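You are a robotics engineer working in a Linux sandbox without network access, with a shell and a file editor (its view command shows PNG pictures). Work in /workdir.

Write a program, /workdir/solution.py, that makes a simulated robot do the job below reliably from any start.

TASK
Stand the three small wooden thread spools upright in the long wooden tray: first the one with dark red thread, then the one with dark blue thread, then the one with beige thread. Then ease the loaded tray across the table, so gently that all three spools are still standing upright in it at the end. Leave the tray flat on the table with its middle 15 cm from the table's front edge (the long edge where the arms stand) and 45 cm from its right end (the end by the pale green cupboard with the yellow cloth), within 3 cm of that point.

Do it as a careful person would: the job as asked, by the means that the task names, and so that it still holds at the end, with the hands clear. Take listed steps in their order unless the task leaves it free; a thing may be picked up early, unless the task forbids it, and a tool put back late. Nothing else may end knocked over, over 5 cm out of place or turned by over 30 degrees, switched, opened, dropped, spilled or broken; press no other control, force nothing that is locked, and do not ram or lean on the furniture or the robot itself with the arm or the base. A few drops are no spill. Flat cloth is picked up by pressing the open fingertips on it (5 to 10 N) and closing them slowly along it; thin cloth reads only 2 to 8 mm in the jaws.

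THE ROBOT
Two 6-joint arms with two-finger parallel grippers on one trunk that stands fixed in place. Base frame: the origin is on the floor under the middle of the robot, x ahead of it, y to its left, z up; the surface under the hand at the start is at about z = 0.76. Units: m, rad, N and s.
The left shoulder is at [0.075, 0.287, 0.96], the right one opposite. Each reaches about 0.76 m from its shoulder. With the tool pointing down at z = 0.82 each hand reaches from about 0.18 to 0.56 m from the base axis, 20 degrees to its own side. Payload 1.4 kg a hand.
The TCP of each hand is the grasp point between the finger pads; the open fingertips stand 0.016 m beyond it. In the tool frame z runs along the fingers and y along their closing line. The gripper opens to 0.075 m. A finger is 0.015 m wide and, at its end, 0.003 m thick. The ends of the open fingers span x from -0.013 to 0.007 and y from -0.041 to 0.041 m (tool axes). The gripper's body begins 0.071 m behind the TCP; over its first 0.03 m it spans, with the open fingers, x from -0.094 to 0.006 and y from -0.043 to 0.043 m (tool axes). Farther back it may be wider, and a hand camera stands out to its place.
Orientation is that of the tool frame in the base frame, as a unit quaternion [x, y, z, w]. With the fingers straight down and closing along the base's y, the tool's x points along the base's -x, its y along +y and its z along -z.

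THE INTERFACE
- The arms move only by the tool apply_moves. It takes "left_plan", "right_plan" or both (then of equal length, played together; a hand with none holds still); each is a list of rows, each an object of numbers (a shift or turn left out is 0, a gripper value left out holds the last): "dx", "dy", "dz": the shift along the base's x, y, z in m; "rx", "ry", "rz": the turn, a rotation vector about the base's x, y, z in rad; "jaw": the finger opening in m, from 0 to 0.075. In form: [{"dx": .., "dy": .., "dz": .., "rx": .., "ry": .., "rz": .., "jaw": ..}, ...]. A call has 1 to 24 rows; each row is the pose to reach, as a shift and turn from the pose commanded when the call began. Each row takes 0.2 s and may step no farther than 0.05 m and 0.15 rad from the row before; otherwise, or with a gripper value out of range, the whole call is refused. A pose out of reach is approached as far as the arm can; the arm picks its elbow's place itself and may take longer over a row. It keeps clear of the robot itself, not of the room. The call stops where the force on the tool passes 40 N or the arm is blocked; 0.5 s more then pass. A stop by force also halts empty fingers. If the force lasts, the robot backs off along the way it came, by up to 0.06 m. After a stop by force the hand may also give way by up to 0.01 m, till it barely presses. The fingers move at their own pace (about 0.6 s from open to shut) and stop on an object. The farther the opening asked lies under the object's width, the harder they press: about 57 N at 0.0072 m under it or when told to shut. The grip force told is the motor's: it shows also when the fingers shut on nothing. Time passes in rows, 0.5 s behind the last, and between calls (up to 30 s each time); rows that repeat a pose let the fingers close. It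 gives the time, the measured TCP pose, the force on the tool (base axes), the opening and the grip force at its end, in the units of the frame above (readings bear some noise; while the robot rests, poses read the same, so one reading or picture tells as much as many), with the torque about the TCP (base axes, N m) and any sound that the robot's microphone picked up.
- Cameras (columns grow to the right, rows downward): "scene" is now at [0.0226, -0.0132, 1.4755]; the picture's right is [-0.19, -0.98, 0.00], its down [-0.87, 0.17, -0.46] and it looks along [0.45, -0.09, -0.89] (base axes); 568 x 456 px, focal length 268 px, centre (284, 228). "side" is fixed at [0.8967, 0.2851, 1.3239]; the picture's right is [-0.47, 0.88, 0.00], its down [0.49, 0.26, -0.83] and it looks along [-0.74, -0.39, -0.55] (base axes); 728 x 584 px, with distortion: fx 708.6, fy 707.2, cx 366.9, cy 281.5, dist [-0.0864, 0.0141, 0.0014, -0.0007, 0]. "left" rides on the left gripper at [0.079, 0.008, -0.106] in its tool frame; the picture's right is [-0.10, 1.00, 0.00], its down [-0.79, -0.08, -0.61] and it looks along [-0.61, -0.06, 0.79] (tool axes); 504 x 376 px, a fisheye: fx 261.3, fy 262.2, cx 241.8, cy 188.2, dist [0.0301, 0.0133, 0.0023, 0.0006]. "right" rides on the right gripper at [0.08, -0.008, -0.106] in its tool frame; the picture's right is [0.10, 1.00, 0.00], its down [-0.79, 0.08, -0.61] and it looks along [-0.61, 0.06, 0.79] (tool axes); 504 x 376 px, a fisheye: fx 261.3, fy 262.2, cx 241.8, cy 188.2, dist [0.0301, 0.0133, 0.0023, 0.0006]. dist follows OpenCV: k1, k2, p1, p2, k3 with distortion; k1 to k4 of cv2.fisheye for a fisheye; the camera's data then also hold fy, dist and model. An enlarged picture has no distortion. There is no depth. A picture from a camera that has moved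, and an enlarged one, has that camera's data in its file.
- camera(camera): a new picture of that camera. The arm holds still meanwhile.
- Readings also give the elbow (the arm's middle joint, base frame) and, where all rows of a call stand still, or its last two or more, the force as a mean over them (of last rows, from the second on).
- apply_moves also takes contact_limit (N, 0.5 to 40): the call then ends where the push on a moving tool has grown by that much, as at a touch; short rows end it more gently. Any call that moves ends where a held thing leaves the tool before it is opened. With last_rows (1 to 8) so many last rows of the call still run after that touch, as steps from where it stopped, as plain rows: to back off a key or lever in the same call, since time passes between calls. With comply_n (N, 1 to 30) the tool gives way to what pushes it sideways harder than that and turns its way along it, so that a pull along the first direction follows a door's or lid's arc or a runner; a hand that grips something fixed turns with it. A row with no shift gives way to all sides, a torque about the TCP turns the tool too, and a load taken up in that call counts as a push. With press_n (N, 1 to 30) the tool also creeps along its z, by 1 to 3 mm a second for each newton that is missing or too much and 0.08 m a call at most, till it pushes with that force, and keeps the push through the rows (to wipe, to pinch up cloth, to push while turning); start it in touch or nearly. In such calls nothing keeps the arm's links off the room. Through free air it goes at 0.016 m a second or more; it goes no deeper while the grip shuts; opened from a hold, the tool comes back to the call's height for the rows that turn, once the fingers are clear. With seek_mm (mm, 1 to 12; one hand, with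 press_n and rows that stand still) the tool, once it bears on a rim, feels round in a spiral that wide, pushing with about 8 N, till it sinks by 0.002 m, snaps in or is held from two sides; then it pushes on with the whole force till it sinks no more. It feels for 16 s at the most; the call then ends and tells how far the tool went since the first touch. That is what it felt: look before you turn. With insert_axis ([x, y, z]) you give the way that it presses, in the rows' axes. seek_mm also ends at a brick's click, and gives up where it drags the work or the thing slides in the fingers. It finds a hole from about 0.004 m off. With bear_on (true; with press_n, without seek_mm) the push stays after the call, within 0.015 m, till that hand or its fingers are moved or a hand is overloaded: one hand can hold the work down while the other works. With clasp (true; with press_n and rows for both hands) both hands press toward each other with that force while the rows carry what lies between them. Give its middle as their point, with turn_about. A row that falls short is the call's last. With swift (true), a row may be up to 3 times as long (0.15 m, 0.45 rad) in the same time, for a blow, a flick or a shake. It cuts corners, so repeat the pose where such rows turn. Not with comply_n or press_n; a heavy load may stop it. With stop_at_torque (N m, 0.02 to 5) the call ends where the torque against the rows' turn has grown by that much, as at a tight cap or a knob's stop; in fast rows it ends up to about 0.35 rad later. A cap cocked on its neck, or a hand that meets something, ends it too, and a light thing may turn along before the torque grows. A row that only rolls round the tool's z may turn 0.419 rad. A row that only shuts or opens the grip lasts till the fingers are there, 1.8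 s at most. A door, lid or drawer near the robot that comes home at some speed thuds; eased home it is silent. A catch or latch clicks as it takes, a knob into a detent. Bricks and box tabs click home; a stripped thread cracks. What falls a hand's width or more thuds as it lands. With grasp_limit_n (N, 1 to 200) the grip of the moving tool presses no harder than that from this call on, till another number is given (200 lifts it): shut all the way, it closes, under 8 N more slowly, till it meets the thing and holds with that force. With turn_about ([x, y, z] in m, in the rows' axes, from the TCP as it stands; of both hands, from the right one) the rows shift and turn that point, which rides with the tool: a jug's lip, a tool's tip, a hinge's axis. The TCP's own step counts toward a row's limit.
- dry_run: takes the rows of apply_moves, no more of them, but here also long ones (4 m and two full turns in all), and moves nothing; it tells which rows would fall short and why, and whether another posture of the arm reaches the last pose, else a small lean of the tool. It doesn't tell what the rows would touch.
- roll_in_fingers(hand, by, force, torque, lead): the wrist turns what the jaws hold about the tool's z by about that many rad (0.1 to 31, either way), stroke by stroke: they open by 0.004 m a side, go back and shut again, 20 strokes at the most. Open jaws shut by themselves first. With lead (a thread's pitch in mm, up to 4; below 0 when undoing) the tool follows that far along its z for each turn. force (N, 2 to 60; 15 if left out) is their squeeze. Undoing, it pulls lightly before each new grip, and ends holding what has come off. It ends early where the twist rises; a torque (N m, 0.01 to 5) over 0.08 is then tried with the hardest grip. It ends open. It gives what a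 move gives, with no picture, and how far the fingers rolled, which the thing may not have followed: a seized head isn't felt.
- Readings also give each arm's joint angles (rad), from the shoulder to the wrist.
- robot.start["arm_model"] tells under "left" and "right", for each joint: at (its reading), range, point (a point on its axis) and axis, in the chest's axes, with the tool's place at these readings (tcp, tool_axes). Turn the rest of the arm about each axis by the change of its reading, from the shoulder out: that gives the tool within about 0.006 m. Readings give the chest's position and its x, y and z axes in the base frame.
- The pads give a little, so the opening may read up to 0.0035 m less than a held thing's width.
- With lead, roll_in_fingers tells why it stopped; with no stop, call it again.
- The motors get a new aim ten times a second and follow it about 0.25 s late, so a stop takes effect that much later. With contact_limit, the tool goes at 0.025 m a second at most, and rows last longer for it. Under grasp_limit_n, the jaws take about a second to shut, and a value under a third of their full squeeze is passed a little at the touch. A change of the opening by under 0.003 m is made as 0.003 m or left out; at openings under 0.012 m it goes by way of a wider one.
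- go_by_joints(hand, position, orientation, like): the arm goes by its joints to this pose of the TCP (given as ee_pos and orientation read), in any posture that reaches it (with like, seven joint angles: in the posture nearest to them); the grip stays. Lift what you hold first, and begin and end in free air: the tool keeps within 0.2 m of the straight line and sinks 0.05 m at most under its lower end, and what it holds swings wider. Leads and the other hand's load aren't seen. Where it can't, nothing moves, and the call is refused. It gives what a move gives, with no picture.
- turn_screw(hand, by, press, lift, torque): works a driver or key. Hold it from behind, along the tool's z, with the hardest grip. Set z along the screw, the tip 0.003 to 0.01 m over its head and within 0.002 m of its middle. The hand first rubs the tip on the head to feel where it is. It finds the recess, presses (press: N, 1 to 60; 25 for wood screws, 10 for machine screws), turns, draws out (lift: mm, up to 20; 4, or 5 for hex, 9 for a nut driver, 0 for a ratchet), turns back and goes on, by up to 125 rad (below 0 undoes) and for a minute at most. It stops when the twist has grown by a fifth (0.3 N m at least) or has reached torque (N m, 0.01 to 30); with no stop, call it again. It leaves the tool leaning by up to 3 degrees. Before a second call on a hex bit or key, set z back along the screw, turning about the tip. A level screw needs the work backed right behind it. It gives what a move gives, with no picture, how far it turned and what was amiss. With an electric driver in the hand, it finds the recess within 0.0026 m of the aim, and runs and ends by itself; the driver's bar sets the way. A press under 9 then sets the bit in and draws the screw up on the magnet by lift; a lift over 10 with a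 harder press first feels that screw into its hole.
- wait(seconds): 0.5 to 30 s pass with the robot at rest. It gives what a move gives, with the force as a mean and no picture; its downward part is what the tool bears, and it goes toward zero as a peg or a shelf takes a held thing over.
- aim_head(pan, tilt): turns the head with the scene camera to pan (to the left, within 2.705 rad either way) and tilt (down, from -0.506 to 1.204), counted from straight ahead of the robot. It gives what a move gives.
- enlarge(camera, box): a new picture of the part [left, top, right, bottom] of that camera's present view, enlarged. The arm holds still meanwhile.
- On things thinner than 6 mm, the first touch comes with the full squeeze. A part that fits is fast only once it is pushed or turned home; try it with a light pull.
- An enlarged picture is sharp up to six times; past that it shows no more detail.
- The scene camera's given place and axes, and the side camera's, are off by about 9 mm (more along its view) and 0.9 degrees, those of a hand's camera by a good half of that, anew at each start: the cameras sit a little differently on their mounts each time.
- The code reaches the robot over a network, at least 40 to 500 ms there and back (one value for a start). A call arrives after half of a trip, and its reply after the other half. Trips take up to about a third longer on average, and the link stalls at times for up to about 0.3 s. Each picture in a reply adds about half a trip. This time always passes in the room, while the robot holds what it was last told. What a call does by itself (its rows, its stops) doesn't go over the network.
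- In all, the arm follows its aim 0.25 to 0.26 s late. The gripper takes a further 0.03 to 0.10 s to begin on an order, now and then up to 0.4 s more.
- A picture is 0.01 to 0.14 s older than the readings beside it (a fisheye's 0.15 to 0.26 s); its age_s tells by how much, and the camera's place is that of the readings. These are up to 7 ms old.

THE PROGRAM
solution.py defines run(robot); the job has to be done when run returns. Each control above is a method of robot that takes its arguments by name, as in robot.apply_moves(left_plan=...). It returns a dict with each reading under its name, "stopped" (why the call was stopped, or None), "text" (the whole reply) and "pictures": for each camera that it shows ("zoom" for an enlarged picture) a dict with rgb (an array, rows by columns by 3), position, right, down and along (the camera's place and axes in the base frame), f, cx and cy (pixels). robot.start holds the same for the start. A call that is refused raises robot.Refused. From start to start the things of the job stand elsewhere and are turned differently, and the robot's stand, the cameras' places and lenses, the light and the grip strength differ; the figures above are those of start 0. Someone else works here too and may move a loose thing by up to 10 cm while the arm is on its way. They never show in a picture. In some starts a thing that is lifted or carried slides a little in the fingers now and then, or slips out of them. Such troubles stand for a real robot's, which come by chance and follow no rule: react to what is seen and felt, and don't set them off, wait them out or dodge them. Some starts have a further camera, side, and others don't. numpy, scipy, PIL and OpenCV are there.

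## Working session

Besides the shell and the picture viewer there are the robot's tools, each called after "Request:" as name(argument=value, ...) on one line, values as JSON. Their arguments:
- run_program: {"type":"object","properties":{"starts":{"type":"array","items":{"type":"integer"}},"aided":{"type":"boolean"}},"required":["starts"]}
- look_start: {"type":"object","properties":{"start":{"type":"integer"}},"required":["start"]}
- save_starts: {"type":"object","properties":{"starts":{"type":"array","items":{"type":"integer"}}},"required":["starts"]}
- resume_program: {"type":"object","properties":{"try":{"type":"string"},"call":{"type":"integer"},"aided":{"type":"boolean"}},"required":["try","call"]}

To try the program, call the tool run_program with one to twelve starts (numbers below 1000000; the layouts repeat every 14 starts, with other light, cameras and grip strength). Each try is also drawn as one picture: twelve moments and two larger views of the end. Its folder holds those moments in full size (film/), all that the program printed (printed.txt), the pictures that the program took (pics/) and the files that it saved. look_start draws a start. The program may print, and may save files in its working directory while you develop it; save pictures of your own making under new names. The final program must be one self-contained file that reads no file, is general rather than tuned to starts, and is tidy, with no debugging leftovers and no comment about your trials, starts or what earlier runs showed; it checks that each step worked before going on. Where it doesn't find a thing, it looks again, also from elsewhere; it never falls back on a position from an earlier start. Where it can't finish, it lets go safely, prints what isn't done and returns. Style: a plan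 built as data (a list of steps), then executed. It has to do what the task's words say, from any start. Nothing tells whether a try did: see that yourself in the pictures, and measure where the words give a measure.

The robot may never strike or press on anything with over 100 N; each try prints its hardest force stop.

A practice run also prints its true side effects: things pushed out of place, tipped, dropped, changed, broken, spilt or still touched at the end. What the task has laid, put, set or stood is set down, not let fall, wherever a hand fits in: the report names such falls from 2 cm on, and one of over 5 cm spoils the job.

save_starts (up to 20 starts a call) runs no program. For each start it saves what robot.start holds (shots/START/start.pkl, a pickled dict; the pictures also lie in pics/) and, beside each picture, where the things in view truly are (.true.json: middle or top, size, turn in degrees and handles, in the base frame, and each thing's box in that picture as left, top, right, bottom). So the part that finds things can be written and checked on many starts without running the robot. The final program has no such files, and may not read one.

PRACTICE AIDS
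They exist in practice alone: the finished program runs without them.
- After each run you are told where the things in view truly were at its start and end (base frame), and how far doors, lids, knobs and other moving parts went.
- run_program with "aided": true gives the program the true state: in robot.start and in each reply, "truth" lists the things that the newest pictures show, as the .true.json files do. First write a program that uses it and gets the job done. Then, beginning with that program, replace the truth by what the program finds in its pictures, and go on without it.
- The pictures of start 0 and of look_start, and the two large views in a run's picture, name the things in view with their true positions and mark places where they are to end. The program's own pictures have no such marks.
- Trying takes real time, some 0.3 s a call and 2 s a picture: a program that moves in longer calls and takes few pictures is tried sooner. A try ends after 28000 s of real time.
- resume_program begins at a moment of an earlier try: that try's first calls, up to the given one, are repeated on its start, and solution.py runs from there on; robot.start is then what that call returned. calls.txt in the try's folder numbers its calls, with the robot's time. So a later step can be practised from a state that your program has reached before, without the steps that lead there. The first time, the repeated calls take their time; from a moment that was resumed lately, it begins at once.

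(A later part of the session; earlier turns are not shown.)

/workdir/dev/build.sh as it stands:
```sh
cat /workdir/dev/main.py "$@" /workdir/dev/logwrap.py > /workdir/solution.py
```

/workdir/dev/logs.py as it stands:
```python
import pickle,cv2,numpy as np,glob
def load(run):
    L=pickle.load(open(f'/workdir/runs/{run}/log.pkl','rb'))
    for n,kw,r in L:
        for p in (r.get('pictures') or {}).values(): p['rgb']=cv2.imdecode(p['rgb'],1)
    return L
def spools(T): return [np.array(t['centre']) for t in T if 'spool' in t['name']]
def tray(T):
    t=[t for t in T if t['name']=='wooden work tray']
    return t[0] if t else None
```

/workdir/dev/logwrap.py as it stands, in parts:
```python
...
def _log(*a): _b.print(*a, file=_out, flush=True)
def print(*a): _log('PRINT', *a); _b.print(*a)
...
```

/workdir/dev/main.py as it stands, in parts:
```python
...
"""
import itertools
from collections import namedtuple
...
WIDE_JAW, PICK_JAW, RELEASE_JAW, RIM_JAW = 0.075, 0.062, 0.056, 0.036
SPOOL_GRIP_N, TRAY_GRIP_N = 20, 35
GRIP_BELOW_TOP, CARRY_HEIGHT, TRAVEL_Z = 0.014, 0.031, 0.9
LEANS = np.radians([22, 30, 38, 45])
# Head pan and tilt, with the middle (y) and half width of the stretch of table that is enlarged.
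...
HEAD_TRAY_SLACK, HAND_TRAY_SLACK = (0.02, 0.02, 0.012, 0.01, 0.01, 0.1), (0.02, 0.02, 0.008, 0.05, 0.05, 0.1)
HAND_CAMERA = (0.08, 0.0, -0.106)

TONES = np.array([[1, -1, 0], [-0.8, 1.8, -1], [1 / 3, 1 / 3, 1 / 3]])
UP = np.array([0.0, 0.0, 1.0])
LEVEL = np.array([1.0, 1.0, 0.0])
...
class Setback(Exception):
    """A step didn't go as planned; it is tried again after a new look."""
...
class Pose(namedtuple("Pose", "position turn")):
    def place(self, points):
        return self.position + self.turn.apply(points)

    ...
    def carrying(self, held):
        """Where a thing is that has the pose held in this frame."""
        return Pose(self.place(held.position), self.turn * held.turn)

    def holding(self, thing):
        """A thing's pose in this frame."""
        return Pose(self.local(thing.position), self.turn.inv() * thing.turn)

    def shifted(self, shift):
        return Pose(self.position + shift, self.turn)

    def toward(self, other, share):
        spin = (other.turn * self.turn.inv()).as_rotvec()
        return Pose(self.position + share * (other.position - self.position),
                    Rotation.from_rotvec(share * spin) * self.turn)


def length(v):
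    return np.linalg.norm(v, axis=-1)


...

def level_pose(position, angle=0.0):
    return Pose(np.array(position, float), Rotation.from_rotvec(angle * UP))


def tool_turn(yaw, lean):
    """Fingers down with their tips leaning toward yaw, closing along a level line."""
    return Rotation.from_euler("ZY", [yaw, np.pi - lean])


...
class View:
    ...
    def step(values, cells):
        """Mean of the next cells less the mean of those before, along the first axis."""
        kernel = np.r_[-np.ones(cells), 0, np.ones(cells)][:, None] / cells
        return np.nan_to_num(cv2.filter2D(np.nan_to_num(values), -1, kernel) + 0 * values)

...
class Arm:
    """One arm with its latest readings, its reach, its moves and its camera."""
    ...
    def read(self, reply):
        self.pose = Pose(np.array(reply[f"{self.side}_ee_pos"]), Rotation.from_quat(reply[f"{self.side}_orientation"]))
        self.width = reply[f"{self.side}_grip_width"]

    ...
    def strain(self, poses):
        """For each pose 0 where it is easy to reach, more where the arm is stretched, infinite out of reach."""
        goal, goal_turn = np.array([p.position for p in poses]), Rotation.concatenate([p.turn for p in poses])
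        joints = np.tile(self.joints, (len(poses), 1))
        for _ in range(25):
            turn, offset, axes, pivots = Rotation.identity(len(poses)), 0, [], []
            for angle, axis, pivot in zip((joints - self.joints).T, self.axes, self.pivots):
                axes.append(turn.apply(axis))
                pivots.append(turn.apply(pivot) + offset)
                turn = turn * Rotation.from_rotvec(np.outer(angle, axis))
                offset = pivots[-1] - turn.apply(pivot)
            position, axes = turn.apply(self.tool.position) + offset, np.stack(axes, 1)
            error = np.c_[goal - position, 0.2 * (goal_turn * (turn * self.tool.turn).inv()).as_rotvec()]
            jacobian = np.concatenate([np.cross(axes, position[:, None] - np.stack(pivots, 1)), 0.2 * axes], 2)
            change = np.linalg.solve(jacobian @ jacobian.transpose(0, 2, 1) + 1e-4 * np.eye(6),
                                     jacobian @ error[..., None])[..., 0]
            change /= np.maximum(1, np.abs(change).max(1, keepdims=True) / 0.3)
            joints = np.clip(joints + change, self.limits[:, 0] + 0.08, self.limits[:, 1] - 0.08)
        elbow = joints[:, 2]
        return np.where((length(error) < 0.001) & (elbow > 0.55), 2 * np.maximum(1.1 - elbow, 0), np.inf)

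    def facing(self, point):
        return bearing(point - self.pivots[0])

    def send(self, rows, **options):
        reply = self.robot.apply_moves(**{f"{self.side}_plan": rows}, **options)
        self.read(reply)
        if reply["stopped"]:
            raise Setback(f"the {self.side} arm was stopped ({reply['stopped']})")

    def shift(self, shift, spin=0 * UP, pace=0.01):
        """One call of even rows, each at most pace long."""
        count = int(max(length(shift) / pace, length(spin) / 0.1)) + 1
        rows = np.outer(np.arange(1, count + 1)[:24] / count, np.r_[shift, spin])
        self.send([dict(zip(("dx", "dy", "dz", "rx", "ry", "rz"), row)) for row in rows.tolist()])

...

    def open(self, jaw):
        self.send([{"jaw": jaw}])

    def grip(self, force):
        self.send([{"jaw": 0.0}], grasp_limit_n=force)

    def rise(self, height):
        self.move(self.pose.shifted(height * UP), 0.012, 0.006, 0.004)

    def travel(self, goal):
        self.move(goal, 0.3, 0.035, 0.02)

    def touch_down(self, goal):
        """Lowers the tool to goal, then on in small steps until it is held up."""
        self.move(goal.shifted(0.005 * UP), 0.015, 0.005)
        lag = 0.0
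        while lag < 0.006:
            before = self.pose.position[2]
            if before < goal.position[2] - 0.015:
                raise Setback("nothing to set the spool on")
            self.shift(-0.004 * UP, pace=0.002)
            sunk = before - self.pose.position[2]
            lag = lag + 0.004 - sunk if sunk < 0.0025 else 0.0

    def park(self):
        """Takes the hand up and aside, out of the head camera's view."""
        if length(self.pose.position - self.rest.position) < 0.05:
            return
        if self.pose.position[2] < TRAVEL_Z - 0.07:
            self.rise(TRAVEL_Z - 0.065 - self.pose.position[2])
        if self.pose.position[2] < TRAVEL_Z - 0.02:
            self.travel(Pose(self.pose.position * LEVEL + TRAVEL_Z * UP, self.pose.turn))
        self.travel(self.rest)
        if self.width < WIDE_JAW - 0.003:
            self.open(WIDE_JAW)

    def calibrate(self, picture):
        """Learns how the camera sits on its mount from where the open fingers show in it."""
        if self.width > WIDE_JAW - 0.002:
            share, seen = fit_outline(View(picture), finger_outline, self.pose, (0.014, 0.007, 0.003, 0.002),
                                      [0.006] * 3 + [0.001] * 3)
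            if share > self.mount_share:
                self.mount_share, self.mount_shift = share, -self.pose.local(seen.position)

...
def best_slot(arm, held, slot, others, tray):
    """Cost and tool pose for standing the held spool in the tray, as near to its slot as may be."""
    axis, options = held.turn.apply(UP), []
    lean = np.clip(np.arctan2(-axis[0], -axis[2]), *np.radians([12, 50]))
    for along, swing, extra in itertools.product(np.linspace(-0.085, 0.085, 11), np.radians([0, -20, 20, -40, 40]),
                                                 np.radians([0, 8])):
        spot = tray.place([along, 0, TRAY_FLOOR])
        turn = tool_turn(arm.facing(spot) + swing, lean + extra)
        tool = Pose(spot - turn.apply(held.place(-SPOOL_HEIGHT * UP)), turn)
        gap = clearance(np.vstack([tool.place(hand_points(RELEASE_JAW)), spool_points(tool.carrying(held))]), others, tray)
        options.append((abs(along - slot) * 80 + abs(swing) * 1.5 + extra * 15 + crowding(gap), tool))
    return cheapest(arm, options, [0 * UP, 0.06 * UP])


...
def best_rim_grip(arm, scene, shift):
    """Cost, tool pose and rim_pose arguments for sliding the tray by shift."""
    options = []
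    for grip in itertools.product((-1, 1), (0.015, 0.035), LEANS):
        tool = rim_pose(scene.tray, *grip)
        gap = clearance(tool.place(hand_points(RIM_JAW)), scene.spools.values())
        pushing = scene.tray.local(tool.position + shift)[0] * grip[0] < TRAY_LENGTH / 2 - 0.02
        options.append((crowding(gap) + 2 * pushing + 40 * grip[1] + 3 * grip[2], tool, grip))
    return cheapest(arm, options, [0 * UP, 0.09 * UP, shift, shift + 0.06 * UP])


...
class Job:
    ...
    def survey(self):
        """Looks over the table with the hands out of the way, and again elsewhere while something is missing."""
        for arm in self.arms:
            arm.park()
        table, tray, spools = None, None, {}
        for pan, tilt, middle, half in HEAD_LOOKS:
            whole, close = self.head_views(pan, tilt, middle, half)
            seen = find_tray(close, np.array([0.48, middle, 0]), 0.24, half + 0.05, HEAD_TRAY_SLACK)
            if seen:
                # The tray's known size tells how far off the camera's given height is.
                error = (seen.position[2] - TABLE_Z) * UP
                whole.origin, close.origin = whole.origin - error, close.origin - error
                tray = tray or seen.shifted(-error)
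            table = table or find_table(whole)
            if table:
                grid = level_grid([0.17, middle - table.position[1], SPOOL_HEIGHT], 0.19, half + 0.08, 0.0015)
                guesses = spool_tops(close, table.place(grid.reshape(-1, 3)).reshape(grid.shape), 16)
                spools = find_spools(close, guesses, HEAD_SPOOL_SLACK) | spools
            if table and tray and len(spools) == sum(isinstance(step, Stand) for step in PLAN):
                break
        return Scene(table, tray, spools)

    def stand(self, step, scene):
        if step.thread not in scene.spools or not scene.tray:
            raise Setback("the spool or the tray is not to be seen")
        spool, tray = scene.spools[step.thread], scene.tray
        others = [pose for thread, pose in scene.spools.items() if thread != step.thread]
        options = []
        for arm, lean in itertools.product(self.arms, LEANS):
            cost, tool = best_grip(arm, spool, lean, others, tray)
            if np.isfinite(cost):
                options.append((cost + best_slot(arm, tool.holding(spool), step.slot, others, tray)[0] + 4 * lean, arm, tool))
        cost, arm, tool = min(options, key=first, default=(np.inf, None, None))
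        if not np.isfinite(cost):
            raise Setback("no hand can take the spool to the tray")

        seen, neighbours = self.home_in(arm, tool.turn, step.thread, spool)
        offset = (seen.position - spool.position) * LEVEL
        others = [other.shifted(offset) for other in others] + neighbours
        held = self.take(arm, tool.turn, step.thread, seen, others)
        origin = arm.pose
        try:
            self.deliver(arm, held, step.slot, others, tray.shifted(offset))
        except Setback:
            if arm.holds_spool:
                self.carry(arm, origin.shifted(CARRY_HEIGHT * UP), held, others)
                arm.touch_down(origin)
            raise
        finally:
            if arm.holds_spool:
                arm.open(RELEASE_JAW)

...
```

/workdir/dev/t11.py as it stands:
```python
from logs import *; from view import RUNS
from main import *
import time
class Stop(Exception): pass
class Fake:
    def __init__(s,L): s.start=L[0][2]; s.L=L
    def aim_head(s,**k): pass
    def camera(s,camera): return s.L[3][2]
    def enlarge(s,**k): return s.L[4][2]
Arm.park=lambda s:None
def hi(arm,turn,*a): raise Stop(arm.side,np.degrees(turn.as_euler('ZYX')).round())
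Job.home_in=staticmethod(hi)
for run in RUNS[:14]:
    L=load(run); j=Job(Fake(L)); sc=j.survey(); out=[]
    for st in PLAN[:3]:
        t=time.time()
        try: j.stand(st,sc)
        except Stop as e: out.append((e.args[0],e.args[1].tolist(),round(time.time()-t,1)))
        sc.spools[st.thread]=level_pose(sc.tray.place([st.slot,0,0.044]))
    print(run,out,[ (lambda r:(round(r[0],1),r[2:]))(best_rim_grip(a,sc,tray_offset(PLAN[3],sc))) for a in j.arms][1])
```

```bash
cd /workdir; head -75 runs/008_start0/out.txt | cut -c1-210; echo ......; grep -n PRINT runs/008_start0/out.txt | head -1; awk '/PRINT/{exit} {a[NR]=$0} END{for(i=NR-38;i<NR;i++) print a[i]}' runs/008_start0/out.txt | cut -c1-200
```

```text
    calibrate [1.0] 1.00 [ 4.   0.7 -0.2]
    calibrate [0.95] 0.95 [ 6.2  1.2 -8.4]
1 2.1 l d[-44.3 215.  -17.1] at[213.8 303.7 997.6] err[-0.5 -1.3  0.5] F[ 3.7 -0.7  2.2] w75.0 
2 4.2 l d[-43.8 216.3 -17.6] at[168.1 518.1 976.7] err[-1.9 -1.9 -3.3] F[-0.9 -4.2 -1.5] w75.0 
3 6.1 r d[ -68.  -194.8   11.7] at[ 240.7 -324.8  968.5] err[2.7 0.5 0.1] F[2.5 0.2 1.3] w75.0 
4 8.0 r d[ -70.7 -195.2   11.5] at[ 162.9 -520.1  977.7] err[-7.1 -0.1 -2.3] F[-0.9  4.2 -3.7] w75.0 
5 aim_head {'pan': 0.0, 'tilt': 1.05}
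6 scene truth [302 116 780] [412  65 780] [286 -77 780] [504   9 767]
7 enlarge {'camera': 'scene', 'box': [144, 164, 393, 290]}
    find_tray [498  16 760]/[ 0  0 91] [0.98, 0.98]
    find_table [ 278 -555  760]/[0 0 1]
    find_spools {'dark red': '[296 121 800]/[0 0 0]', 'dark blue': '[407  71 800]/[0 0 0]', 'beige': '[282 -72 800]/[0 0 0]'} [0.99, 0.87, 0.79, 0.74, 0.74]
8 13.8 l d[  63.8 -198.7  -45.5] at[235.  321.6 935.9] err[3.1 2.2 4.7] F[1.2 1.5 1.5] w75.0 
9 16.1 l d[  60.6 -200.9  -50.2] at[290.7 125.3 884.6] err[-4.9  4.6 -1.1] F[-4.   3.3 -0.4] w75.0 
10 left truth [302 116 780] [412  65 780] [286 -77 780] [504   9 767]
    calibrate [0.88] 1.00 [ 4.   0.7 -0.2]
    find_spools {'dark red': '[299 112 800]/[0 1 0]', 'dark blue': '[408  62 801]/[2 3 0]'} [0.98, 0.98, 0.53, 0.46, 0.34]
11 17.6 l d[  4.3  -6.9 -28.3] at[300.4 114.6 860.2] err[ 5.4 -3.8  3.9] F[-0.4  0.7  2.4] w75.0 
12 18.9 l d[ -1.   -3.1 -32.2] at[299.3 110.9 827.3] err[-0.1 -0.6 -0.7] F[0.3 0.1 2.7] w75.0 
13 left truth [302 116 780] [412  65 780] [286 -77 780] [504   9 767]
    calibrate [0.95] 1.00 [ 4.   0.7 -0.2]
    find_spools {'dark blue': '[407  64 801]/[-1  2  0]', 'dark red': '[299 113 800]/[-1  1  0]'} [1.0, 1.0, 0.98, 0.37, 0.3]
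14 20.4 l d[0 0 0] at[299.  111.3 825.6] err[-0.3  0.4 -1.7] F[-0.8  1.2  0.9] w61.9 
15 21.7 l d[  0.1   0.9 -19.9] at[299.4 111.3 806.8] err[ 0.3 -0.9  1.1] F[-0.4 -0.1  3. ] w61.9 
16 23.0 l d[ -0.2   1.7 -21. ] at[299.3 112.3 784.7] err[ 0.1 -0.7 -1.1] F[-0.9 -0.1  1.8] w61.9 
17 left truth [302 116 780] [412  65 780] [286 -77 780] [504   9 767]
    find_spools {'dark blue': '[407  67 801]/[-1  1  0]', 'dark red': '[300 115 800]/[-1  1  0]'} [0.98, 0.93, 0.83, 0.68, 0.49]
18 26.5 l d[0 0 0] at[299.  112.9 783.2] err[-0.3  0.6 -1.5] F[ 0.2 -1.1  0.3] w30.0 
19 27.6 l d[ 0.   0.  10.3] at[295.7 116.1 788.7] err[-3.3  3.2 -4.8] F[ 2.8 -2.6 -3.2] w30.0 
20 28.9 l d[ 3.3 -3.2 15.2] at[298.9 113.  803.4] err[-0.1  0.1 -0.5] F[-1.   0.  -2.6] w30.0 
21 30.0 l d[ 0.1 -0.1 10.8] at[298.7 113.5 813.8] err[-0.3  0.6 -0.4] F[-2.2  1.1 -1.9] w30.0 
22 left truth [301 115 812] [412  65 780] [286 -77 780] [504   9 767]
    see_held [ -6   0 -16]/[ -51 -150    9] -> [ -6   0 -17]/[ -51 -152   11] [0.96, 0.66]
    route ['[409 144 813]/[ 44 153  -8]', '[501  76 813]/[ 37 155  -7]']
23 31.9 l d[27.6  7.6 -0.1] at[328.1 119.  818.1] err[ 1.8 -2.1  4.4] F[-4.2  0.3 -1.2] w30.0 
24 33.2 l d[25.8  9.6 -4.6] at[353.2 128.6 815.4] err[-0.7 -0.   1.9] F[-4.6  2.1 -0.8] w30.0 
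25 34.5 l d[28.2  7.6 -2. ] at[381.1 136.2 813.5] err[-0.3 -0.   0.1] F[-4.1  1.6  0.3] w30.0 
26 35.8 l d[27.9  7.6 -0.3] at[410.1 142.1 813.7] err[ 1.1 -1.7  0.5] F[-5.1  1.9  1.2] w30.0 
27 37.2 l d[ 22.7 -16.6  -0.3] at[433.3 127.7 814.2] err[0.5 2.2 0.8] F[-4.7  2.4  0.8] w29.8 
28 38.5 l d[ 22.2 -18.8  -1. ] at[455.7 108.5 813.6] err[ 0.2 -0.4  0.4] F[-5.3  3.4  0.3] w29.8 
29 39.8 l d[ 22.6 -16.2  -0.7] at[477.6  93.  812.1] err[-0.7  0.7 -0.8] F[-5.7  3.   0.2] w29.8 
30 41.1 l d[ 23.4 -17.2   0.6] at[501.2  75.9 813.9] err[0.2 0.1 1.2] F[-5.6  2.9 -0.3] w29.8 
31 left truth [502  78 811] [412  65 780] [286 -77 780] [504   9 767]
    see_held [ -6   0 -17]/[ -51 -152   11] -> [ -7   0 -16]/[ -50 -151   11] [1.0, 1.0]
    find_tray [504   6 762]/[ 0  1 91] [0.95, 0.94]
32 43.0 l d[  1.   -1.2 -10.6] at[503.2  73.8 803.8] err[ 1.  -0.9  0.5] F[ 5.3 -2.3  0. ] w29.8 
33 44.4 l d[ -0.1  -0.3 -11.2] at[504.3  72.9 795. ] err[ 1.2 -0.6  2.4] F[ 0.5 -0.3  2. ] w29.8 
34 45.7 l d[-0. -0. -4.] at[504.6  72.9 791. ] err[ 0.3  0.  -0. ] F[1.  0.  1.5] w29.8 
35 47.0 l d[-0. -0. -4.] at[504.7  72.5 787.5] err[ 0.1 -0.4  0.5] F[2.4 0.6 1.9] w29.8 
36 48.4 l d[-0. -0. -4.] at[504.6  72.3 787.1] err[-0.1 -0.2  3.6] F[-0.8  0.8  4.1] w29.8 
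37 49.7 l d[-0. -0. -4.] at[505.3  72.  786.8] err[ 0.7 -0.3  3.7] F[-0.8  0.1  4.8] w29.8 
    touch_down goal [503  73 788]/[ 37 154  -7] reached [505  72 787]/[ 37 153  -7]
38 51.2 l d[0 0 0] at[505.8  72.7 787.6] err[0.5 0.7 0.8] F[0.3 0.  0.6] w55.8 
39 52.3 l d[ 0.   0.  11.9] at[504.4  72.3 785.9] err[ -1.4  -0.4 -13.5] F[-1.4  2.1  0.8] w55.8 
40 54.0 l d[ 1.4  0.4 25.4] at[500.9  75.3 799.9] err[ -4.9   2.6 -11.4] F[ 2.8 -1.5 -1.9] w55.8 
41 55.5 l d[ 4.9 -2.6 23.2] at[505.5  72.8 822.4] err[-0.3  0.1 -0.7] F[ 0.  -0.3 -2.9] w55.8 
42 56.9 l d[ 0.3 -0.1 12.6] at[505.1  72.9 834.6] err[-0.7  0.2 -0.4] F[-0.2  0.1 -2.2] w55.8 
43 58.0 l d[ 0.   0.  65.4] at[507.5  71.6 903.6] err[ 2.4 -1.3  3.6] F[ 3.6 -1.5 -1. ] w55.8 
44 60.5 l d[-168.7  224.2   38.2] at[344.4 293.6 950.1] err[ 5.6 -2.2  8.3] F[ 3.3 -0.7  0.3] w55.8 
45 63.0 l d[-174.4  226.4   29.9] at[162.9 521.7 978.4] err[-7.1  1.7 -1.6] F[-1.  -4.6 -3.4] w55.8 
46 64.6 l d[0 0 0] at[162.8 521.3 978.5] err[-0.1 -0.4  0.1] F[0.7 0.5 0.4] w74.8 
47 scene truth [507  75 784] [412  65 780] [286 -77 780] [504   9 767]
48 enlarge {'camera': 'scene', 'box': [144, 164, 393, 290]}
    find_tray [499  16 759]/[ 0  0 91] [0.99, 0.99]
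    find_table [ 275 -553  760]/[0 0 1]
    find_spools {'beige': '[283 -72 800]/[0 0 0]', 'dark red': '[505  83 800]/[0 0 0]', 'dark blue': '[407  71 800]/[0 0 0]'} [1.0, 0.88, 0.83, 0.74, 0.72]
49 68.9 l d[ 122.3 -224.9  -46.3] at[284.  295.5 931.2] err[-1.1 -0.9 -1. ] F[-0.3  1.4 -1.4] w74.8 
50 71.3 l d[ 123.3 -224.   -45.2] at[410.8  75.2 889.2] err[3.5 3.7 3.2] F[-5.7  5.3 -1. ] w74.8 
51 left truth [507  75 784] [412  65 780] [286 -77 780] [504   9 767]
    calibrate [0.86] 1.00 [ 4.   0.7 -0.2]
    find_spools {'dark red': '[513  70 801]/[0 3 0]', 'dark blue': '[413  60 800]/[0 3 0]'} [1.0, 0.99, 0.55, 0.41, 0.31]
52 73.1 l d[  1.3  -7.6 -30.7] at[414.9  63.9 863.4] err[ 2.8 -3.7  4.9] F[1.5 0.6 3.6] w74.8 
53 74.5 l d[ -1.6  -3.8 -35.6] at[415.2  59.7 826.6] err[ 1.9 -0.4 -1.2] F[-2.8  3.   1.4] w74.8 
54 left truth [507  75 784] [412  65 780] [286 -77 780] [504   9 767]
    calibrate [1.0] 1.00 [ 4.   0.7 -0.2]
......
186:PRINT Stand(thread='beige', slot=-0.068): the hand doesn't come to rest over the spool; looking again
    calibrate [0.94] 0.95 [ 6.2  1.2 -8.4]
    find_spools {'beige': '[277 -88 794]/[-1 -1  0]'} [0.91, 0.91, 0.53, 0.51, 0.35]
114 143.2 r d[  8.5  34.9 -17.1] at[ 217.1 -331.9  941.6] err[ -8.5 -34.9  17.1] F[ 1.4 -1.3  0.6] w75.0 
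115 144.1 r d[ 17.1  69.7 -34.2] at[ 217.  -331.9  941.6] err[-17.2 -69.7  34.2] F[ 0.8 -1.8  0.3] w75.0 
116 144.9 r d[ 25.7 104.6 -51.3] at[ 217.  -331.9  941.6] err[ -25.7 -104.6   51.3] F[ 1.1 -0.8  1.5] w75.0 
117 145.8 r d[ 34.2 139.5 -68.4] at[ 217.  -331.9  941.5] err[ -34.2 -139.5   68.3] F[ 0.7 -1.3  0.5] w75.0 
118 146.7 r d[ 42.7 174.3 -85.4] at[ 217.  -331.8  941.5] err[ -42.7 -174.2   85.4] F[ 1.6 -1.5  1.1] w75.0 
119 147.6 r d[  51.3  209.1 -102.5] at[ 217.  -331.8  941.5] err[ -51.3 -209.1  102.5] F[ 0.  -1.2  1.6] w75.0 
120 148.6 r d[  59.8  244.  -119.6] at[ 217.  -331.8  941.5] err[ -59.8 -244.   119.6] F[ 0.7 -1.1  0.8] w75.0 
121 149.5 r d[  59.8  244.  -119.6] at[ 217.  -331.8  941.5] err[ -59.8 -244.   119.6] F[ 1.5 -1.8  0.9] w75.0 
122 150.4 r d[  59.8  244.  -119.6] at[ 216.9 -331.8  941.5] err[ -59.9 -244.   119.6] F[ 0.8 -1.9  1.1] w75.0 
123 151.4 r d[  59.9  244.  -119.6] at[ 216.9 -331.8  941.5] err[ -59.9 -244.   119.6] F[ 1.  -1.1  1.4] w75.0 
124 right truth [507  75 784] [505  12 784] [286 -77 780] [504   9 767]
    calibrate [0.95] 0.95 [ 6.2  1.2 -8.4]
    find_spools {'beige': '[277 -88 793]/[-1  0  0]'} [0.89, 0.89, 0.55, 0.5, 0.19]
125 152.7 r d[  8.6  34.8 -17.2] at[ 216.9 -331.8  941.4] err[ -8.6 -34.8  17.1] F[ 1.  -1.7  1. ] w75.0 
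126 153.6 r d[ 17.2  69.7 -34.2] at[ 216.9 -331.8  941.4] err[-17.2 -69.7  34.2] F[ 2.3 -0.8  0.6] w75.0 
127 154.5 r d[ 25.8 104.5 -51.4] at[ 216.9 -331.8  941.4] err[ -25.8 -104.5   51.4] F[ 2.  -1.7  1.6] w75.0 
128 155.4 r d[ 34.4 139.4 -68.6] at[ 216.9 -331.8  941.4] err[ -34.4 -139.4   68.6] F[ 1.3 -1.   0.9] w75.0 
129 156.3 r d[ 43.  174.2 -85.8] at[ 216.9 -331.8  941.4] err[ -43.  -174.2   85.8] F[ 1.3 -0.8  0.7] w75.0 
130 157.2 r d[  51.6  209.1 -102.9] at[ 216.9 -331.8  941.4] err[ -51.6 -209.1  102.9] F[ 0.2 -1.   0.7] w75.0 
131 158.2 r d[  60.2  243.9 -120.1] at[ 216.8 -331.8  941.3] err[ -60.3 -243.9  120. ] F[ 1.2 -0.8  0.9] w75.0 
132 159.0 r d[  60.3  243.9 -120. ] at[ 216.8 -331.8  941.3] err[ -60.3 -243.9  120. ] F[ 1.9 -1.2  0.8] w75.0 
133 159.9 r d[  60.3  243.9 -120. ] at[ 216.8 -331.8  941.3] err[ -60.3 -243.9  120. ] F[ 1.7 -1.2  0.2] w75.0 
134 160.9 r d[  60.3  243.9 -120. ] at[ 216.8 -331.8  941.3] err[ -60.3 -243.9  120. ] F[ 1.6 -1.8  1.5] w75.0 
135 right truth [507  75 784] [505  12 784] [286 -77 780] [504   9 767]
    calibrate [0.95] 0.95 [ 6.2  1.2 -8.4]
    find_spools {'beige': '[277 -88 793]/[ 0 -1  0]'} [0.91, 0.91, 0.56, 0.53, 0.21]
136 162.2 r d[  8.6  34.9 -17.2] at[ 216.8 -331.8  941.3] err[ -8.6 -34.9  17.2] F[ 0.6 -1.3  0.6] w75.0 
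137 163.1 r d[ 17.3  69.7 -34.3] at[ 216.8 -331.7  941.3] err[-17.3 -69.6  34.3] F[ 0.7 -1.7  0.2] w75.0 
138 164.0 r d[ 25.9 104.5 -51.5] at[ 216.8 -331.7  941.3] err[ -25.9 -104.5   51.5] F[ 1.6 -0.8  0.5] w75.0 
139 164.9 r d[ 34.6 139.3 -68.6] at[ 216.8 -331.7  941.3] err[ -34.6 -139.3   68.6] F[ 1.3 -1.   0.7] w75.0 
140 165.8 r d[ 43.2 174.2 -85.8] at[ 216.8 -331.7  941.3] err[ -43.2 -174.2   85.8] F[ 1.2 -1.3  0.7] w75.0 
141 166.7 r d[  51.9  209.  -103. ] at[ 216.8 -331.7  941.2] err[ -51.9 -209.   102.9] F[ 1.6 -0.8  0.5] w75.0 
142 167.6 r d[  60.5  243.9 -120. ] at[ 216.8 -331.7  941.2] err[ -60.5 -243.9  120. ] F[ 0.8 -1.1  0.6] w75.0 
143 168.5 r d[  60.5  243.9 -120. ] at[ 216.8 -331.7  941.2] err[ -60.5 -243.9  120. ] F[ 0.7 -1.3  0.9] w75.0 
144 169.4 r d[  60.5  243.9 -120. ] at[ 216.7 -331.7  941.2] err[ -60.6 -243.9  120. ] F[ 1.3 -0.7  0.4] w75.0 
145 170.3 r d[  60.6  243.9 -120. ] at[ 216.7 -331.7  941.2] err[ -60.6 -243.9  120. ] F[ 0.6 -1.2  0.5] w75.0 
```

```bash
cd /workdir/dev; python3 - <<'E'
from logs import *
L=load('008_start0')
for i in (107,108,109,110):
    n,kw,r=L[i]; print(i,n,len(kw.get('right_plan',[])),[k for k in r if not k.startswith('left') ] if i==110 else '',r['stopped']); print('   ',[l for l in r['text'].split('\n') if not l.startswith(('left_','truth','chest'))][:14] if n=='apply_moves' else '')
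E
```

```text
107 apply_moves 14  None
    ['time: 137.3', 'right_ee_pos: [0.2172, -0.3319, 0.9417]', 'right_orientation: [0.095, 0.986, 0.008, 0.137]', 'right_contact_force: [1.1, -1.3, 0.6]', 'right_torque: [0.02, 0.03, 0.06]', 'right_grip_width: 0.075', 'right_grip_force: 0.1', 'right_joint angles: [-0.246, -0.531, 0.0, 2.353, 1.051, 1.513, -0.047]', 'right_elbow: [-0.0499, -0.2721, 1.1879]', "right hand out of reach, approached as far as the arm can: row 1 (row 1: the arm would meet the robot's body; short by 0.014 m and 0.052 rad)", "right joints allow a turn about the tool's z of: [1.92, -1.92]", 'head pan, tilt: [-0.002, 1.052]']
108 apply_moves 16  None
    ['time: 138.2', 'right_ee_pos: [0.2171, -0.3319, 0.9417]', 'right_orientation: [0.095, 0.986, 0.008, 0.137]', 'right_contact_force: [-0.1, -1.6, 1.6]', 'right_torque: [0.05, 0.06, 0.06]', 'right_grip_width: 0.075', 'right_grip_force: 0.0', 'right_joint angles: [-0.246, -0.531, 0.0, 2.353, 1.051, 1.513, -0.047]', 'right_elbow: [-0.0499, -0.2721, 1.1879]', "right hand out of reach, approached as far as the arm can: row 1 (row 1: the arm would meet the robot's body; short by 0.015 m and 0.052 rad)", "right joints allow a turn about the tool's z of: [1.92, -1.92]", 'head pan, tilt: [-0.002, 1.052]']
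109 apply_moves 19  None
    ['time: 139.1', 'right_ee_pos: [0.2171, -0.3319, 0.9417]', 'right_orientation: [0.095, 0.986, 0.008, 0.137]', 'right_contact_force: [2.0, -0.7, 0.6]', 'right_torque: [0.02, 0.04, 0.03]', 'right_grip_width: 0.075', 'right_grip_force: 0.0', 'right_joint angles: [-0.246, -0.531, 0.0, 2.353, 1.051, 1.513, -0.047]', 'right_elbow: [-0.0499, -0.2721, 1.1879]', "right hand out of reach, approached as far as the arm can: row 1 (row 1: the arm would meet the robot's body; short by 0.014 m and 0.052 rad)", "right joints allow a turn about the tool's z of: [1.92, -1.92]", 'head pan, tilt: [-0.002, 1.052]']
110 apply_moves 19 ['stopped', 'text', 'time', 'right_ee_pos', 'right_orientation', 'right_contact_force', 'right_torque', 'right_grip_width', 'right_grip_force', 'right_joint angles', 'right_elbow', 'right hand out of reach, approached as far as the arm can', "right joints allow a turn about the tool's z of", 'chest position', 'chest axes', 'head pan, tilt', 'truth', 'pictures'] None
    ['time: 140.0', 'right_ee_pos: [0.2171, -0.3319, 0.9417]', 'right_orientation: [0.095, 0.986, 0.008, 0.137]', 'right_contact_force: [0.8, -1.5, 0.9]', 'right_torque: [0.03, 0.06, 0.02]', 'right_grip_width: 0.075', 'right_grip_force: 0.1', 'right_joint angles: [-0.246, -0.531, 0.0, 2.353, 1.051, 1.513, -0.047]', 'right_elbow: [-0.0499, -0.2721, 1.1879]', "right hand out of reach, approached as far as the arm can: row 1 (row 1: the arm would meet the robot's body; short by 0.015 m and 0.052 rad)", "right joints allow a turn about the tool's z of: [1.92, -1.92]", 'head pan, tilt: [-0.002, 1.052]']
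```

```bash
cd /workdir/dev; cat > probe.py <<'E'

def run(robot):
    arm = Arm(robot, 'left')
    arm.travel(Pose(np.array([0.40, 0.3, 0.9]), tool_turn(0, 0.4)))
    shown = 0
    for y in (0.3, 0.2, 0.1, 0.0):
        for lean in (12, 22, 38, 50):
            for z in (0.786, 0.886):
                line = []
                for swing in (0, 40):
                    poses = []
                    for x in np.arange(0.36, 0.14, -0.01):
                        p = np.array([x, y, z]); poses.append(Pose(p, tool_turn(arm.facing(p) + np.radians(swing), np.radians(lean))))
                    rows = [dict(zip(("dx", "dy", "dz", "rx", "ry", "rz"), np.r_[p.position - arm.pose.position, (p.turn * arm.pose.turn.inv()).as_rotvec()].tolist())) for p in poses]
                    r = robot.dry_run(left_plan=rows)
                    if shown < 1: print(r['text']); shown += 1
                    import re
                    m = re.search(r'row (\d+): ([^;]*)', r['text'])
                    if m:
                        p = poses[int(m.group(1)) - 1]; c = p.place([0.1, 0, -0.115])
                        line.append('x %.2f cam x %.3f r %.3f z %.3f %s' % (p.position[0], c[0], length((c - arm.pivots[0]) * LEVEL), c[2], m.group(2)[-12:]))
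                    else: line.append('ok')
                _log('RES', y, lean, z, ' | '.join(line))
E
sh build.sh probe.py
```

```text
(no output)
```

Request:
run_program(starts=[0], aided=true)

```text
start 0: the program ran to its end; ended at 16 s after 65 calls; force stops 0; side effects: none; picture: runs/009_start0/film.png
truly, at the start (base frame, m): wooden thread spool middle [0.302, 0.116, 0.78], turned 17.0 degrees; work tray top [0.504, 0.009, 0.764], turned -90.0 degrees; wooden thread spool middle [0.412, 0.065, 0.78], turned -11.0 degrees; wooden thread spool middle [0.286, -0.077, 0.78], turned -73.0 degrees; wooden work tray middle [0.504, 0.009, 0.767], turned -90.0 degrees; craft table front strip top [0.4, 0.25, 0.76], turned -90.0 degrees; flat glue brush middle [0.608, -0.085, 0.764], turned 73.0 degrees; felt-faced presser middle [0.68, -0.135, 0.792], turned -90.0 degrees; craft heat tool middle [0.63, -0.331, 0.786], turned -90.0 degrees; navy backing disc middle [0.612, 0.109, 0.761], turned -90.0 degrees; lid middle [0.725, -0.055, 0.83], turned -90.0 degrees
truly, at the end (base frame, m): wooden thread spool middle [0.302, 0.116, 0.78], turned 17.0 degrees; work tray top [0.504, 0.009, 0.764], turned -90.0 degrees; wooden thread spool middle [0.412, 0.065, 0.78], turned -11.0 degrees; wooden thread spool middle [0.286, -0.077, 0.78], turned -73.0 degrees; wooden work tray middle [0.504, 0.009, 0.767], turned -90.0 degrees; craft table front strip top [0.4, 0.25, 0.76], turned -90.0 degrees; ochre-inked charm middle [0.611, 0.247, 0.764], turned -52.0 degrees; navy backing disc middle [0.612, 0.109, 0.761], turned -90.0 degrees; finished flower charm middle [0.693, 0.321, 0.764], turned -62.0 degrees; ink-stained scrap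 paper middle [0.653, 0.165, 0.76], its own corners [[0.58, 0.248, 0.76], [0.579, 0.082, 0.763], [0.725, 0.082, 0.76], [0.726, 0.248, 0.763]], 100% lying open; flat glue brush middle [0.608, -0.085, 0.764], turned 73.0 degrees; punch drawer middle [0.632, 0.585, 0.77], slid to 0.0 (shut 0.0, open 0.135); punch lever middle [0.673, 0.585, 0.87], turned to -18.0 degrees (shut -18.0, open 8.0); punch ram middle [0.68, 0.585, 0.834], slid to -0.0176 (shut -0.018, open 0.008); felt-faced presser middle [0.68, -0.135, 0.792], turned -90.0 degrees; craft heat tool middle [0.63, -0.331, 0.786], turned -90.0 degrees
truly, parts that move: punch drawer slides from 0 (shut) to 135 (open) mm: 0 at the start, 0 to 0 on the way, 0 at the end; punch lever turns from -18 (shut) to 8 (open) degrees: -18 at the start, -18 to -18 on the way, -18 at the end; punch ram slides from -18 (shut) to 8 (open) mm: -17.6 at the start, -17.6 to -17.6 on the way, -17.6 at the end
left hand would fall short: row 15, 16, 17, 18, 19, 20, 21, 22 (row 15: the arm would meet the robot's body; short by 0.008 m and 0.0 rad; no clear posture reaches the last pose from here)
```

```bash
cd /workdir; grep RES $(ls -d runs/* | tail -1)/out.txt
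```

```text
RES 0.3 12 0.786 x 0.22 cam x 0.098 r 0.038 z 0.878 robot's body | x 0.21 cam x 0.117 r 0.097 z 0.878 robot's body
RES 0.3 12 0.886 x 0.24 cam x 0.118 r 0.058 z 0.978 robot's body | x 0.18 cam x 0.087 r 0.083 z 0.978 robot's body
RES 0.3 22 0.786 x 0.29 cam x 0.154 r 0.094 z 0.855 robot's body | x 0.27 cam x 0.166 r 0.137 z 0.855 robot's body
RES 0.3 22 0.886 x 0.26 cam x 0.124 r 0.064 z 0.955 robot's body | x 0.18 cam x 0.076 r 0.089 z 0.955 robot's body
RES 0.3 38 0.786 x 0.31 cam x 0.160 r 0.100 z 0.815 robot's body | x 0.29 cam x 0.175 r 0.150 z 0.815 robot's body
RES 0.3 38 0.886 x 0.27 cam x 0.120 r 0.060 z 0.915 robot's body | x 0.18 cam x 0.065 r 0.096 z 0.915 robot's body
RES 0.3 50 0.786 x 0.32 cam x 0.168 r 0.108 z 0.783 robot's body | x 0.29 cam x 0.173 r 0.150 z 0.783 robot's body
RES 0.3 50 0.886 x 0.26 cam x 0.108 r 0.048 z 0.883 robot's body | x 0.21 cam x 0.093 r 0.103 z 0.883 robot's body
RES 0.2 12 0.786 x 0.21 cam x 0.109 r 0.059 z 0.878 robot's body | x 0.20 cam x 0.079 r 0.111 z 0.878 robot's body
RES 0.2 12 0.886 x 0.21 cam x 0.109 r 0.059 z 0.978 robot's body | ok
RES 0.2 22 0.786 x 0.28 cam x 0.156 r 0.106 z 0.855 robot's body | x 0.29 cam x 0.160 r 0.171 z 0.855 robot's body
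RES 0.2 22 0.886 x 0.24 cam x 0.121 r 0.070 z 0.955 robot's body | ok
RES 0.2 38 0.786 x 0.30 cam x 0.162 r 0.110 z 0.815 robot's body | x 0.31 cam x 0.168 r 0.182 z 0.815 robot's body
RES 0.2 38 0.886 x 0.25 cam x 0.118 r 0.065 z 0.915 robot's body | ok
RES 0.2 50 0.786 x 0.30 cam x 0.159 r 0.108 z 0.783 robot's body | x 0.31 cam x 0.165 r 0.181 z 0.783 robot's body
RES 0.2 50 0.886 x 0.23 cam x 0.099 r 0.045 z 0.883 robot's body | x 0.21 cam x 0.059 r 0.117 z 0.883 robot's body
RES 0.1 12 0.786 x 0.22 cam x 0.144 r 0.134 z 0.878 robot's body | x 0.19 cam x 0.074 r 0.165 z 0.878 robot's body
RES 0.1 12 0.886 ok | ok
RES 0.1 22 0.786 x 0.25 cam x 0.156 r 0.140 z 0.855 robot's body | x 0.30 cam x 0.164 r 0.226 z 0.855 robot's body
RES 0.1 22 0.886 ok | ok
RES 0.1 38 0.786 x 0.27 cam x 0.162 r 0.140 z 0.815 robot's body | x 0.31 cam x 0.160 r 0.227 z 0.815 robot's body
RES 0.1 38 0.886 ok | ok
RES 0.1 50 0.786 x 0.28 cam x 0.167 r 0.145 z 0.783 robot's body | x 0.32 cam x 0.168 r 0.233 z 0.783 robot's body
RES 0.1 50 0.886 x 0.17 cam x 0.097 r 0.076 z 0.883 robot's body | ok
RES 0.0 12 0.786 x 0.35 cam x 0.265 r 0.296 z 0.878 he other arm | x 0.34 cam x 0.219 r 0.327 z 0.878 he other arm
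RES 0.0 12 0.886 x 0.36 cam x 0.274 r 0.303 z 0.978 he other arm | x 0.36 cam x 0.239 r 0.340 z 0.978 he other arm
RES 0.0 22 0.786 x 0.22 cam x 0.156 r 0.204 z 0.855 robot's body | x 0.35 cam x 0.215 r 0.325 z 0.855 he other arm
RES 0.0 22 0.886 ok | ok
RES 0.0 38 0.786 x 0.24 cam x 0.163 r 0.200 z 0.815 robot's body | x 0.31 cam x 0.163 r 0.292 z 0.815 robot's body
RES 0.0 38 0.886 ok | ok
RES 0.0 50 0.786 x 0.24 cam x 0.162 r 0.197 z 0.783 robot's body | x 0.31 cam x 0.160 r 0.291 z 0.783 robot's body
RES 0.0 50 0.886 ok | ok
```

```bash
cd /workdir/dev; python3 - <<'E'
s=open('main.py').read()
s=s.replace("LEANS = np.radians([22, 30, 38, 45])","BEST_LEAN, LEANS = np.radians(22), np.radians([10, 22, 30, 38, 45])")
s=s.replace('''        elbow = joints[:, 2]
        return np.where((length(error) < 0.001) & (elbow > 0.55), 2 * np.maximum(1.1 - elbow, 0), np.inf)
''','''        elbow, camera = joints[:, 2], goal + goal_turn.apply(CAMERA_CORNER)
        over_base = (camera[:, 2] > BASE_TOP) & (length((camera - self.pivots[0]) * LEVEL) > BASE_RADIUS)
        reached = (length(error) < 0.001) & (elbow > 0.55) & (over_base | (camera[:, 0] > BASE_FRONT))
        return np.where(reached, 2 * np.maximum(1.1 - elbow, 0), np.inf)
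''')
s=s.replace("HAND_CAMERA = (0.08, 0.0, -0.106)\n","HAND_CAMERA, CAMERA_CORNER = (0.08, 0.0, -0.106), (0.1, 0.0, -0.115)\nBASE_FRONT, BASE_TOP, BASE_RADIUS = 0.185, 0.877, 0.09  # room that the camera's corner leaves to the robot's body\n")
a=s.index("    def shift(self, shift"); b=s.index("    def open(self, jaw)")
s=s[:a]+'''    def follow(self, poses):
        """One call through these poses, counted from where the tool has got to."""
        rows = [np.r_[pose.position - self.pose.position, (pose.turn * self.pose.turn.inv()).as_rotvec()]
                for pose in poses[:MAX_ROWS]]
        self.send([dict(zip(("dx", "dy", "dz", "rx", "ry", "rz"), row.tolist())) for row in rows])

    def head_for(self, aim, pace):
        """One straight call, in rows at most pace long."""
        self.follow([self.pose.toward(aim, share) for share in shares(self.pose.distance(aim) / pace,
                                                                      self.pose.angle(aim) / 0.1)])

    def move(self, goal, stride, pace, within=0.003):
        """Goes straight to goal. The joints are soft, so each stride aims anew."""
        start = self.pose
        for share in shares(start.distance(goal) / stride, start.angle(goal) / 0.5):
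            self.head_for(start.toward(goal, share), pace)
        for _ in range(3):
            if self.pose.distance(goal) > within:
                self.head_for(goal, pace)
        if self.pose.distance(goal) > 0.015:
            raise Setback(f"the {self.side} hand doesn't get where it should")

    def travel(self, goal):
        """Swings the hand through free air round the shoulder, which keeps it off the arm's own base."""
        axis = self.pivots[0] * LEVEL

        def swung(pose, angle):
            return level_pose(axis, angle).carrying(pose.shifted(-axis))

        for _ in range(3):
            start, swing = self.pose, self.facing(goal.position) - self.facing(self.pose.position)
            end = swung(goal, -swing)
            arc = abs(swing) * max(length((pose.position - axis) * LEVEL) for pose in (start, goal))
            self.follow([swung(start.toward(end, share), share * swing) for share in
                         shares(np.hypot(arc, start.distance(end)) / 0.04, (abs(swing) + start.angle(end)) / 0.12)])
            if self.pose.distance(goal) < 0.025 and self.pose.angle(goal) < 0.1:
                return
        raise Setback(f"the {self.side} hand doesn't get where it should")

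'''+s[b:]
s=s.replace('''    def travel(self, goal):
        self.move(goal, 0.3, 0.035, 0.02)

''','')
s=s.replace("self.shift(-0.004 * UP, pace=0.002)","self.head_for(self.pose.shifted(-0.004 * UP), 0.0025)")
a=s.index("    def park(self)"); b=s.index("    def calibrate")
s=s[:a]+'''    def park(self):
        """Takes the hand up and aside, out of the head camera's view."""
        if self.pose.distance(self.rest) < 0.05:
            return
        if self.pose.position[2] < CLEAR_Z - 0.005:
            self.rise(CLEAR_Z - self.pose.position[2])
        if self.pose.position[2] < TRAVEL_Z - 0.02:
            self.head_for(Pose(self.pose.position * LEVEL + TRAVEL_Z * UP, self.pose.turn), 0.025)
        self.travel(self.rest)
        if self.width < WIDE_JAW - 0.003:
            self.open(WIDE_JAW)

'''+s[b:]
s=s.replace("GRIP_BELOW_TOP, CARRY_HEIGHT, TRAVEL_Z = 0.014, 0.031, 0.9","GRIP_BELOW_TOP, CARRY_HEIGHT, CLEAR_Z, TRAVEL_Z = 0.014, 0.031, 0.83, 0.9\nMAX_ROWS = 24")
s=s.replace('''    def toward(self, other, share):''','''    def distance(self, other):
        return length(other.position - self.position)

    def angle(self, other):
        return (other.turn * self.turn.inv()).magnitude()

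    def toward(self, other, share):''')
s=s.replace('''def level_pose(''','''def shares(*counts):
    """Even steps up to 1, more of them than any of these counts."""
    count = int(max(counts)) + 1
    return np.arange(1, count + 1) / count


def level_pose(''')
s=s.replace("*np.radians([12, 50]))","*np.radians([10, 50]))")
s=s.replace("options.append((cost + best_slot(arm, tool.holding(spool), step.slot, others, tray)[0] + 4 * lean, arm, tool))","cost += best_slot(arm, tool.holding(spool), step.slot, others, tray)[0]\n                options.append((cost + 4 * abs(lean - BEST_LEAN), arm, tool))")
s=s.replace("40 * grip[1] + 3 * grip[2]","40 * grip[1] + 3 * abs(grip[2] - BEST_LEAN)")
s=s.replace('''        for arm in self.arms:
            arm.park()
        table,''','''        for arm, _ in itertools.product(self.arms, range(2)):
            with contextlib.suppress(Setback):
                arm.park()
        table,''')
s=s.replace("import itertools","import contextlib\nimport itertools")
s=s.replace('''        reply = self.robot.apply_moves(**{f"{self.side}_plan": rows}, **options)
''','''        try:
            reply = self.robot.apply_moves(**{f"{self.side}_plan": rows}, **options)
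        except self.robot.Refused as refusal:
            raise Setback(f"a move was refused ({refusal})") from None
''')
open('main.py','w').write(s)
E
python3 t11.py | cut -c1-150 | head -4; sh build.sh
```

```text
005_start0 [('left', [143.0, 22.0, 180.0], 1.2), ('left', [177.0, 22.0, 180.0], 0.9), ('right', [-134.0, 22.0, 180.0], 0.7)] (np.float64(0.8), ((-1, 0
006_start1 [('left', [169.0, 22.0, 180.0], 0.7), ('left', [153.0, 22.0, -180.0], 0.9), ('right', [-143.0, 30.0, -180.0], 0.8)] (np.float64(0.8), ((-1,
006_start2 [('left', [157.0, 22.0, 180.0], 0.9), ('left', [139.0, 22.0, 180.0], 1.0), ('right', [-155.0, 22.0, -180.0], 0.6)] (np.float64(0.8), ((-1, 
006_start3 [('left', [162.0, 22.0, 180.0], 0.8), ('right', [-132.0, 38.0, -180.0], 0.9), ('right', [-151.0, 30.0, -180.0], 0.7)] (np.float64(0.9), ((-
```

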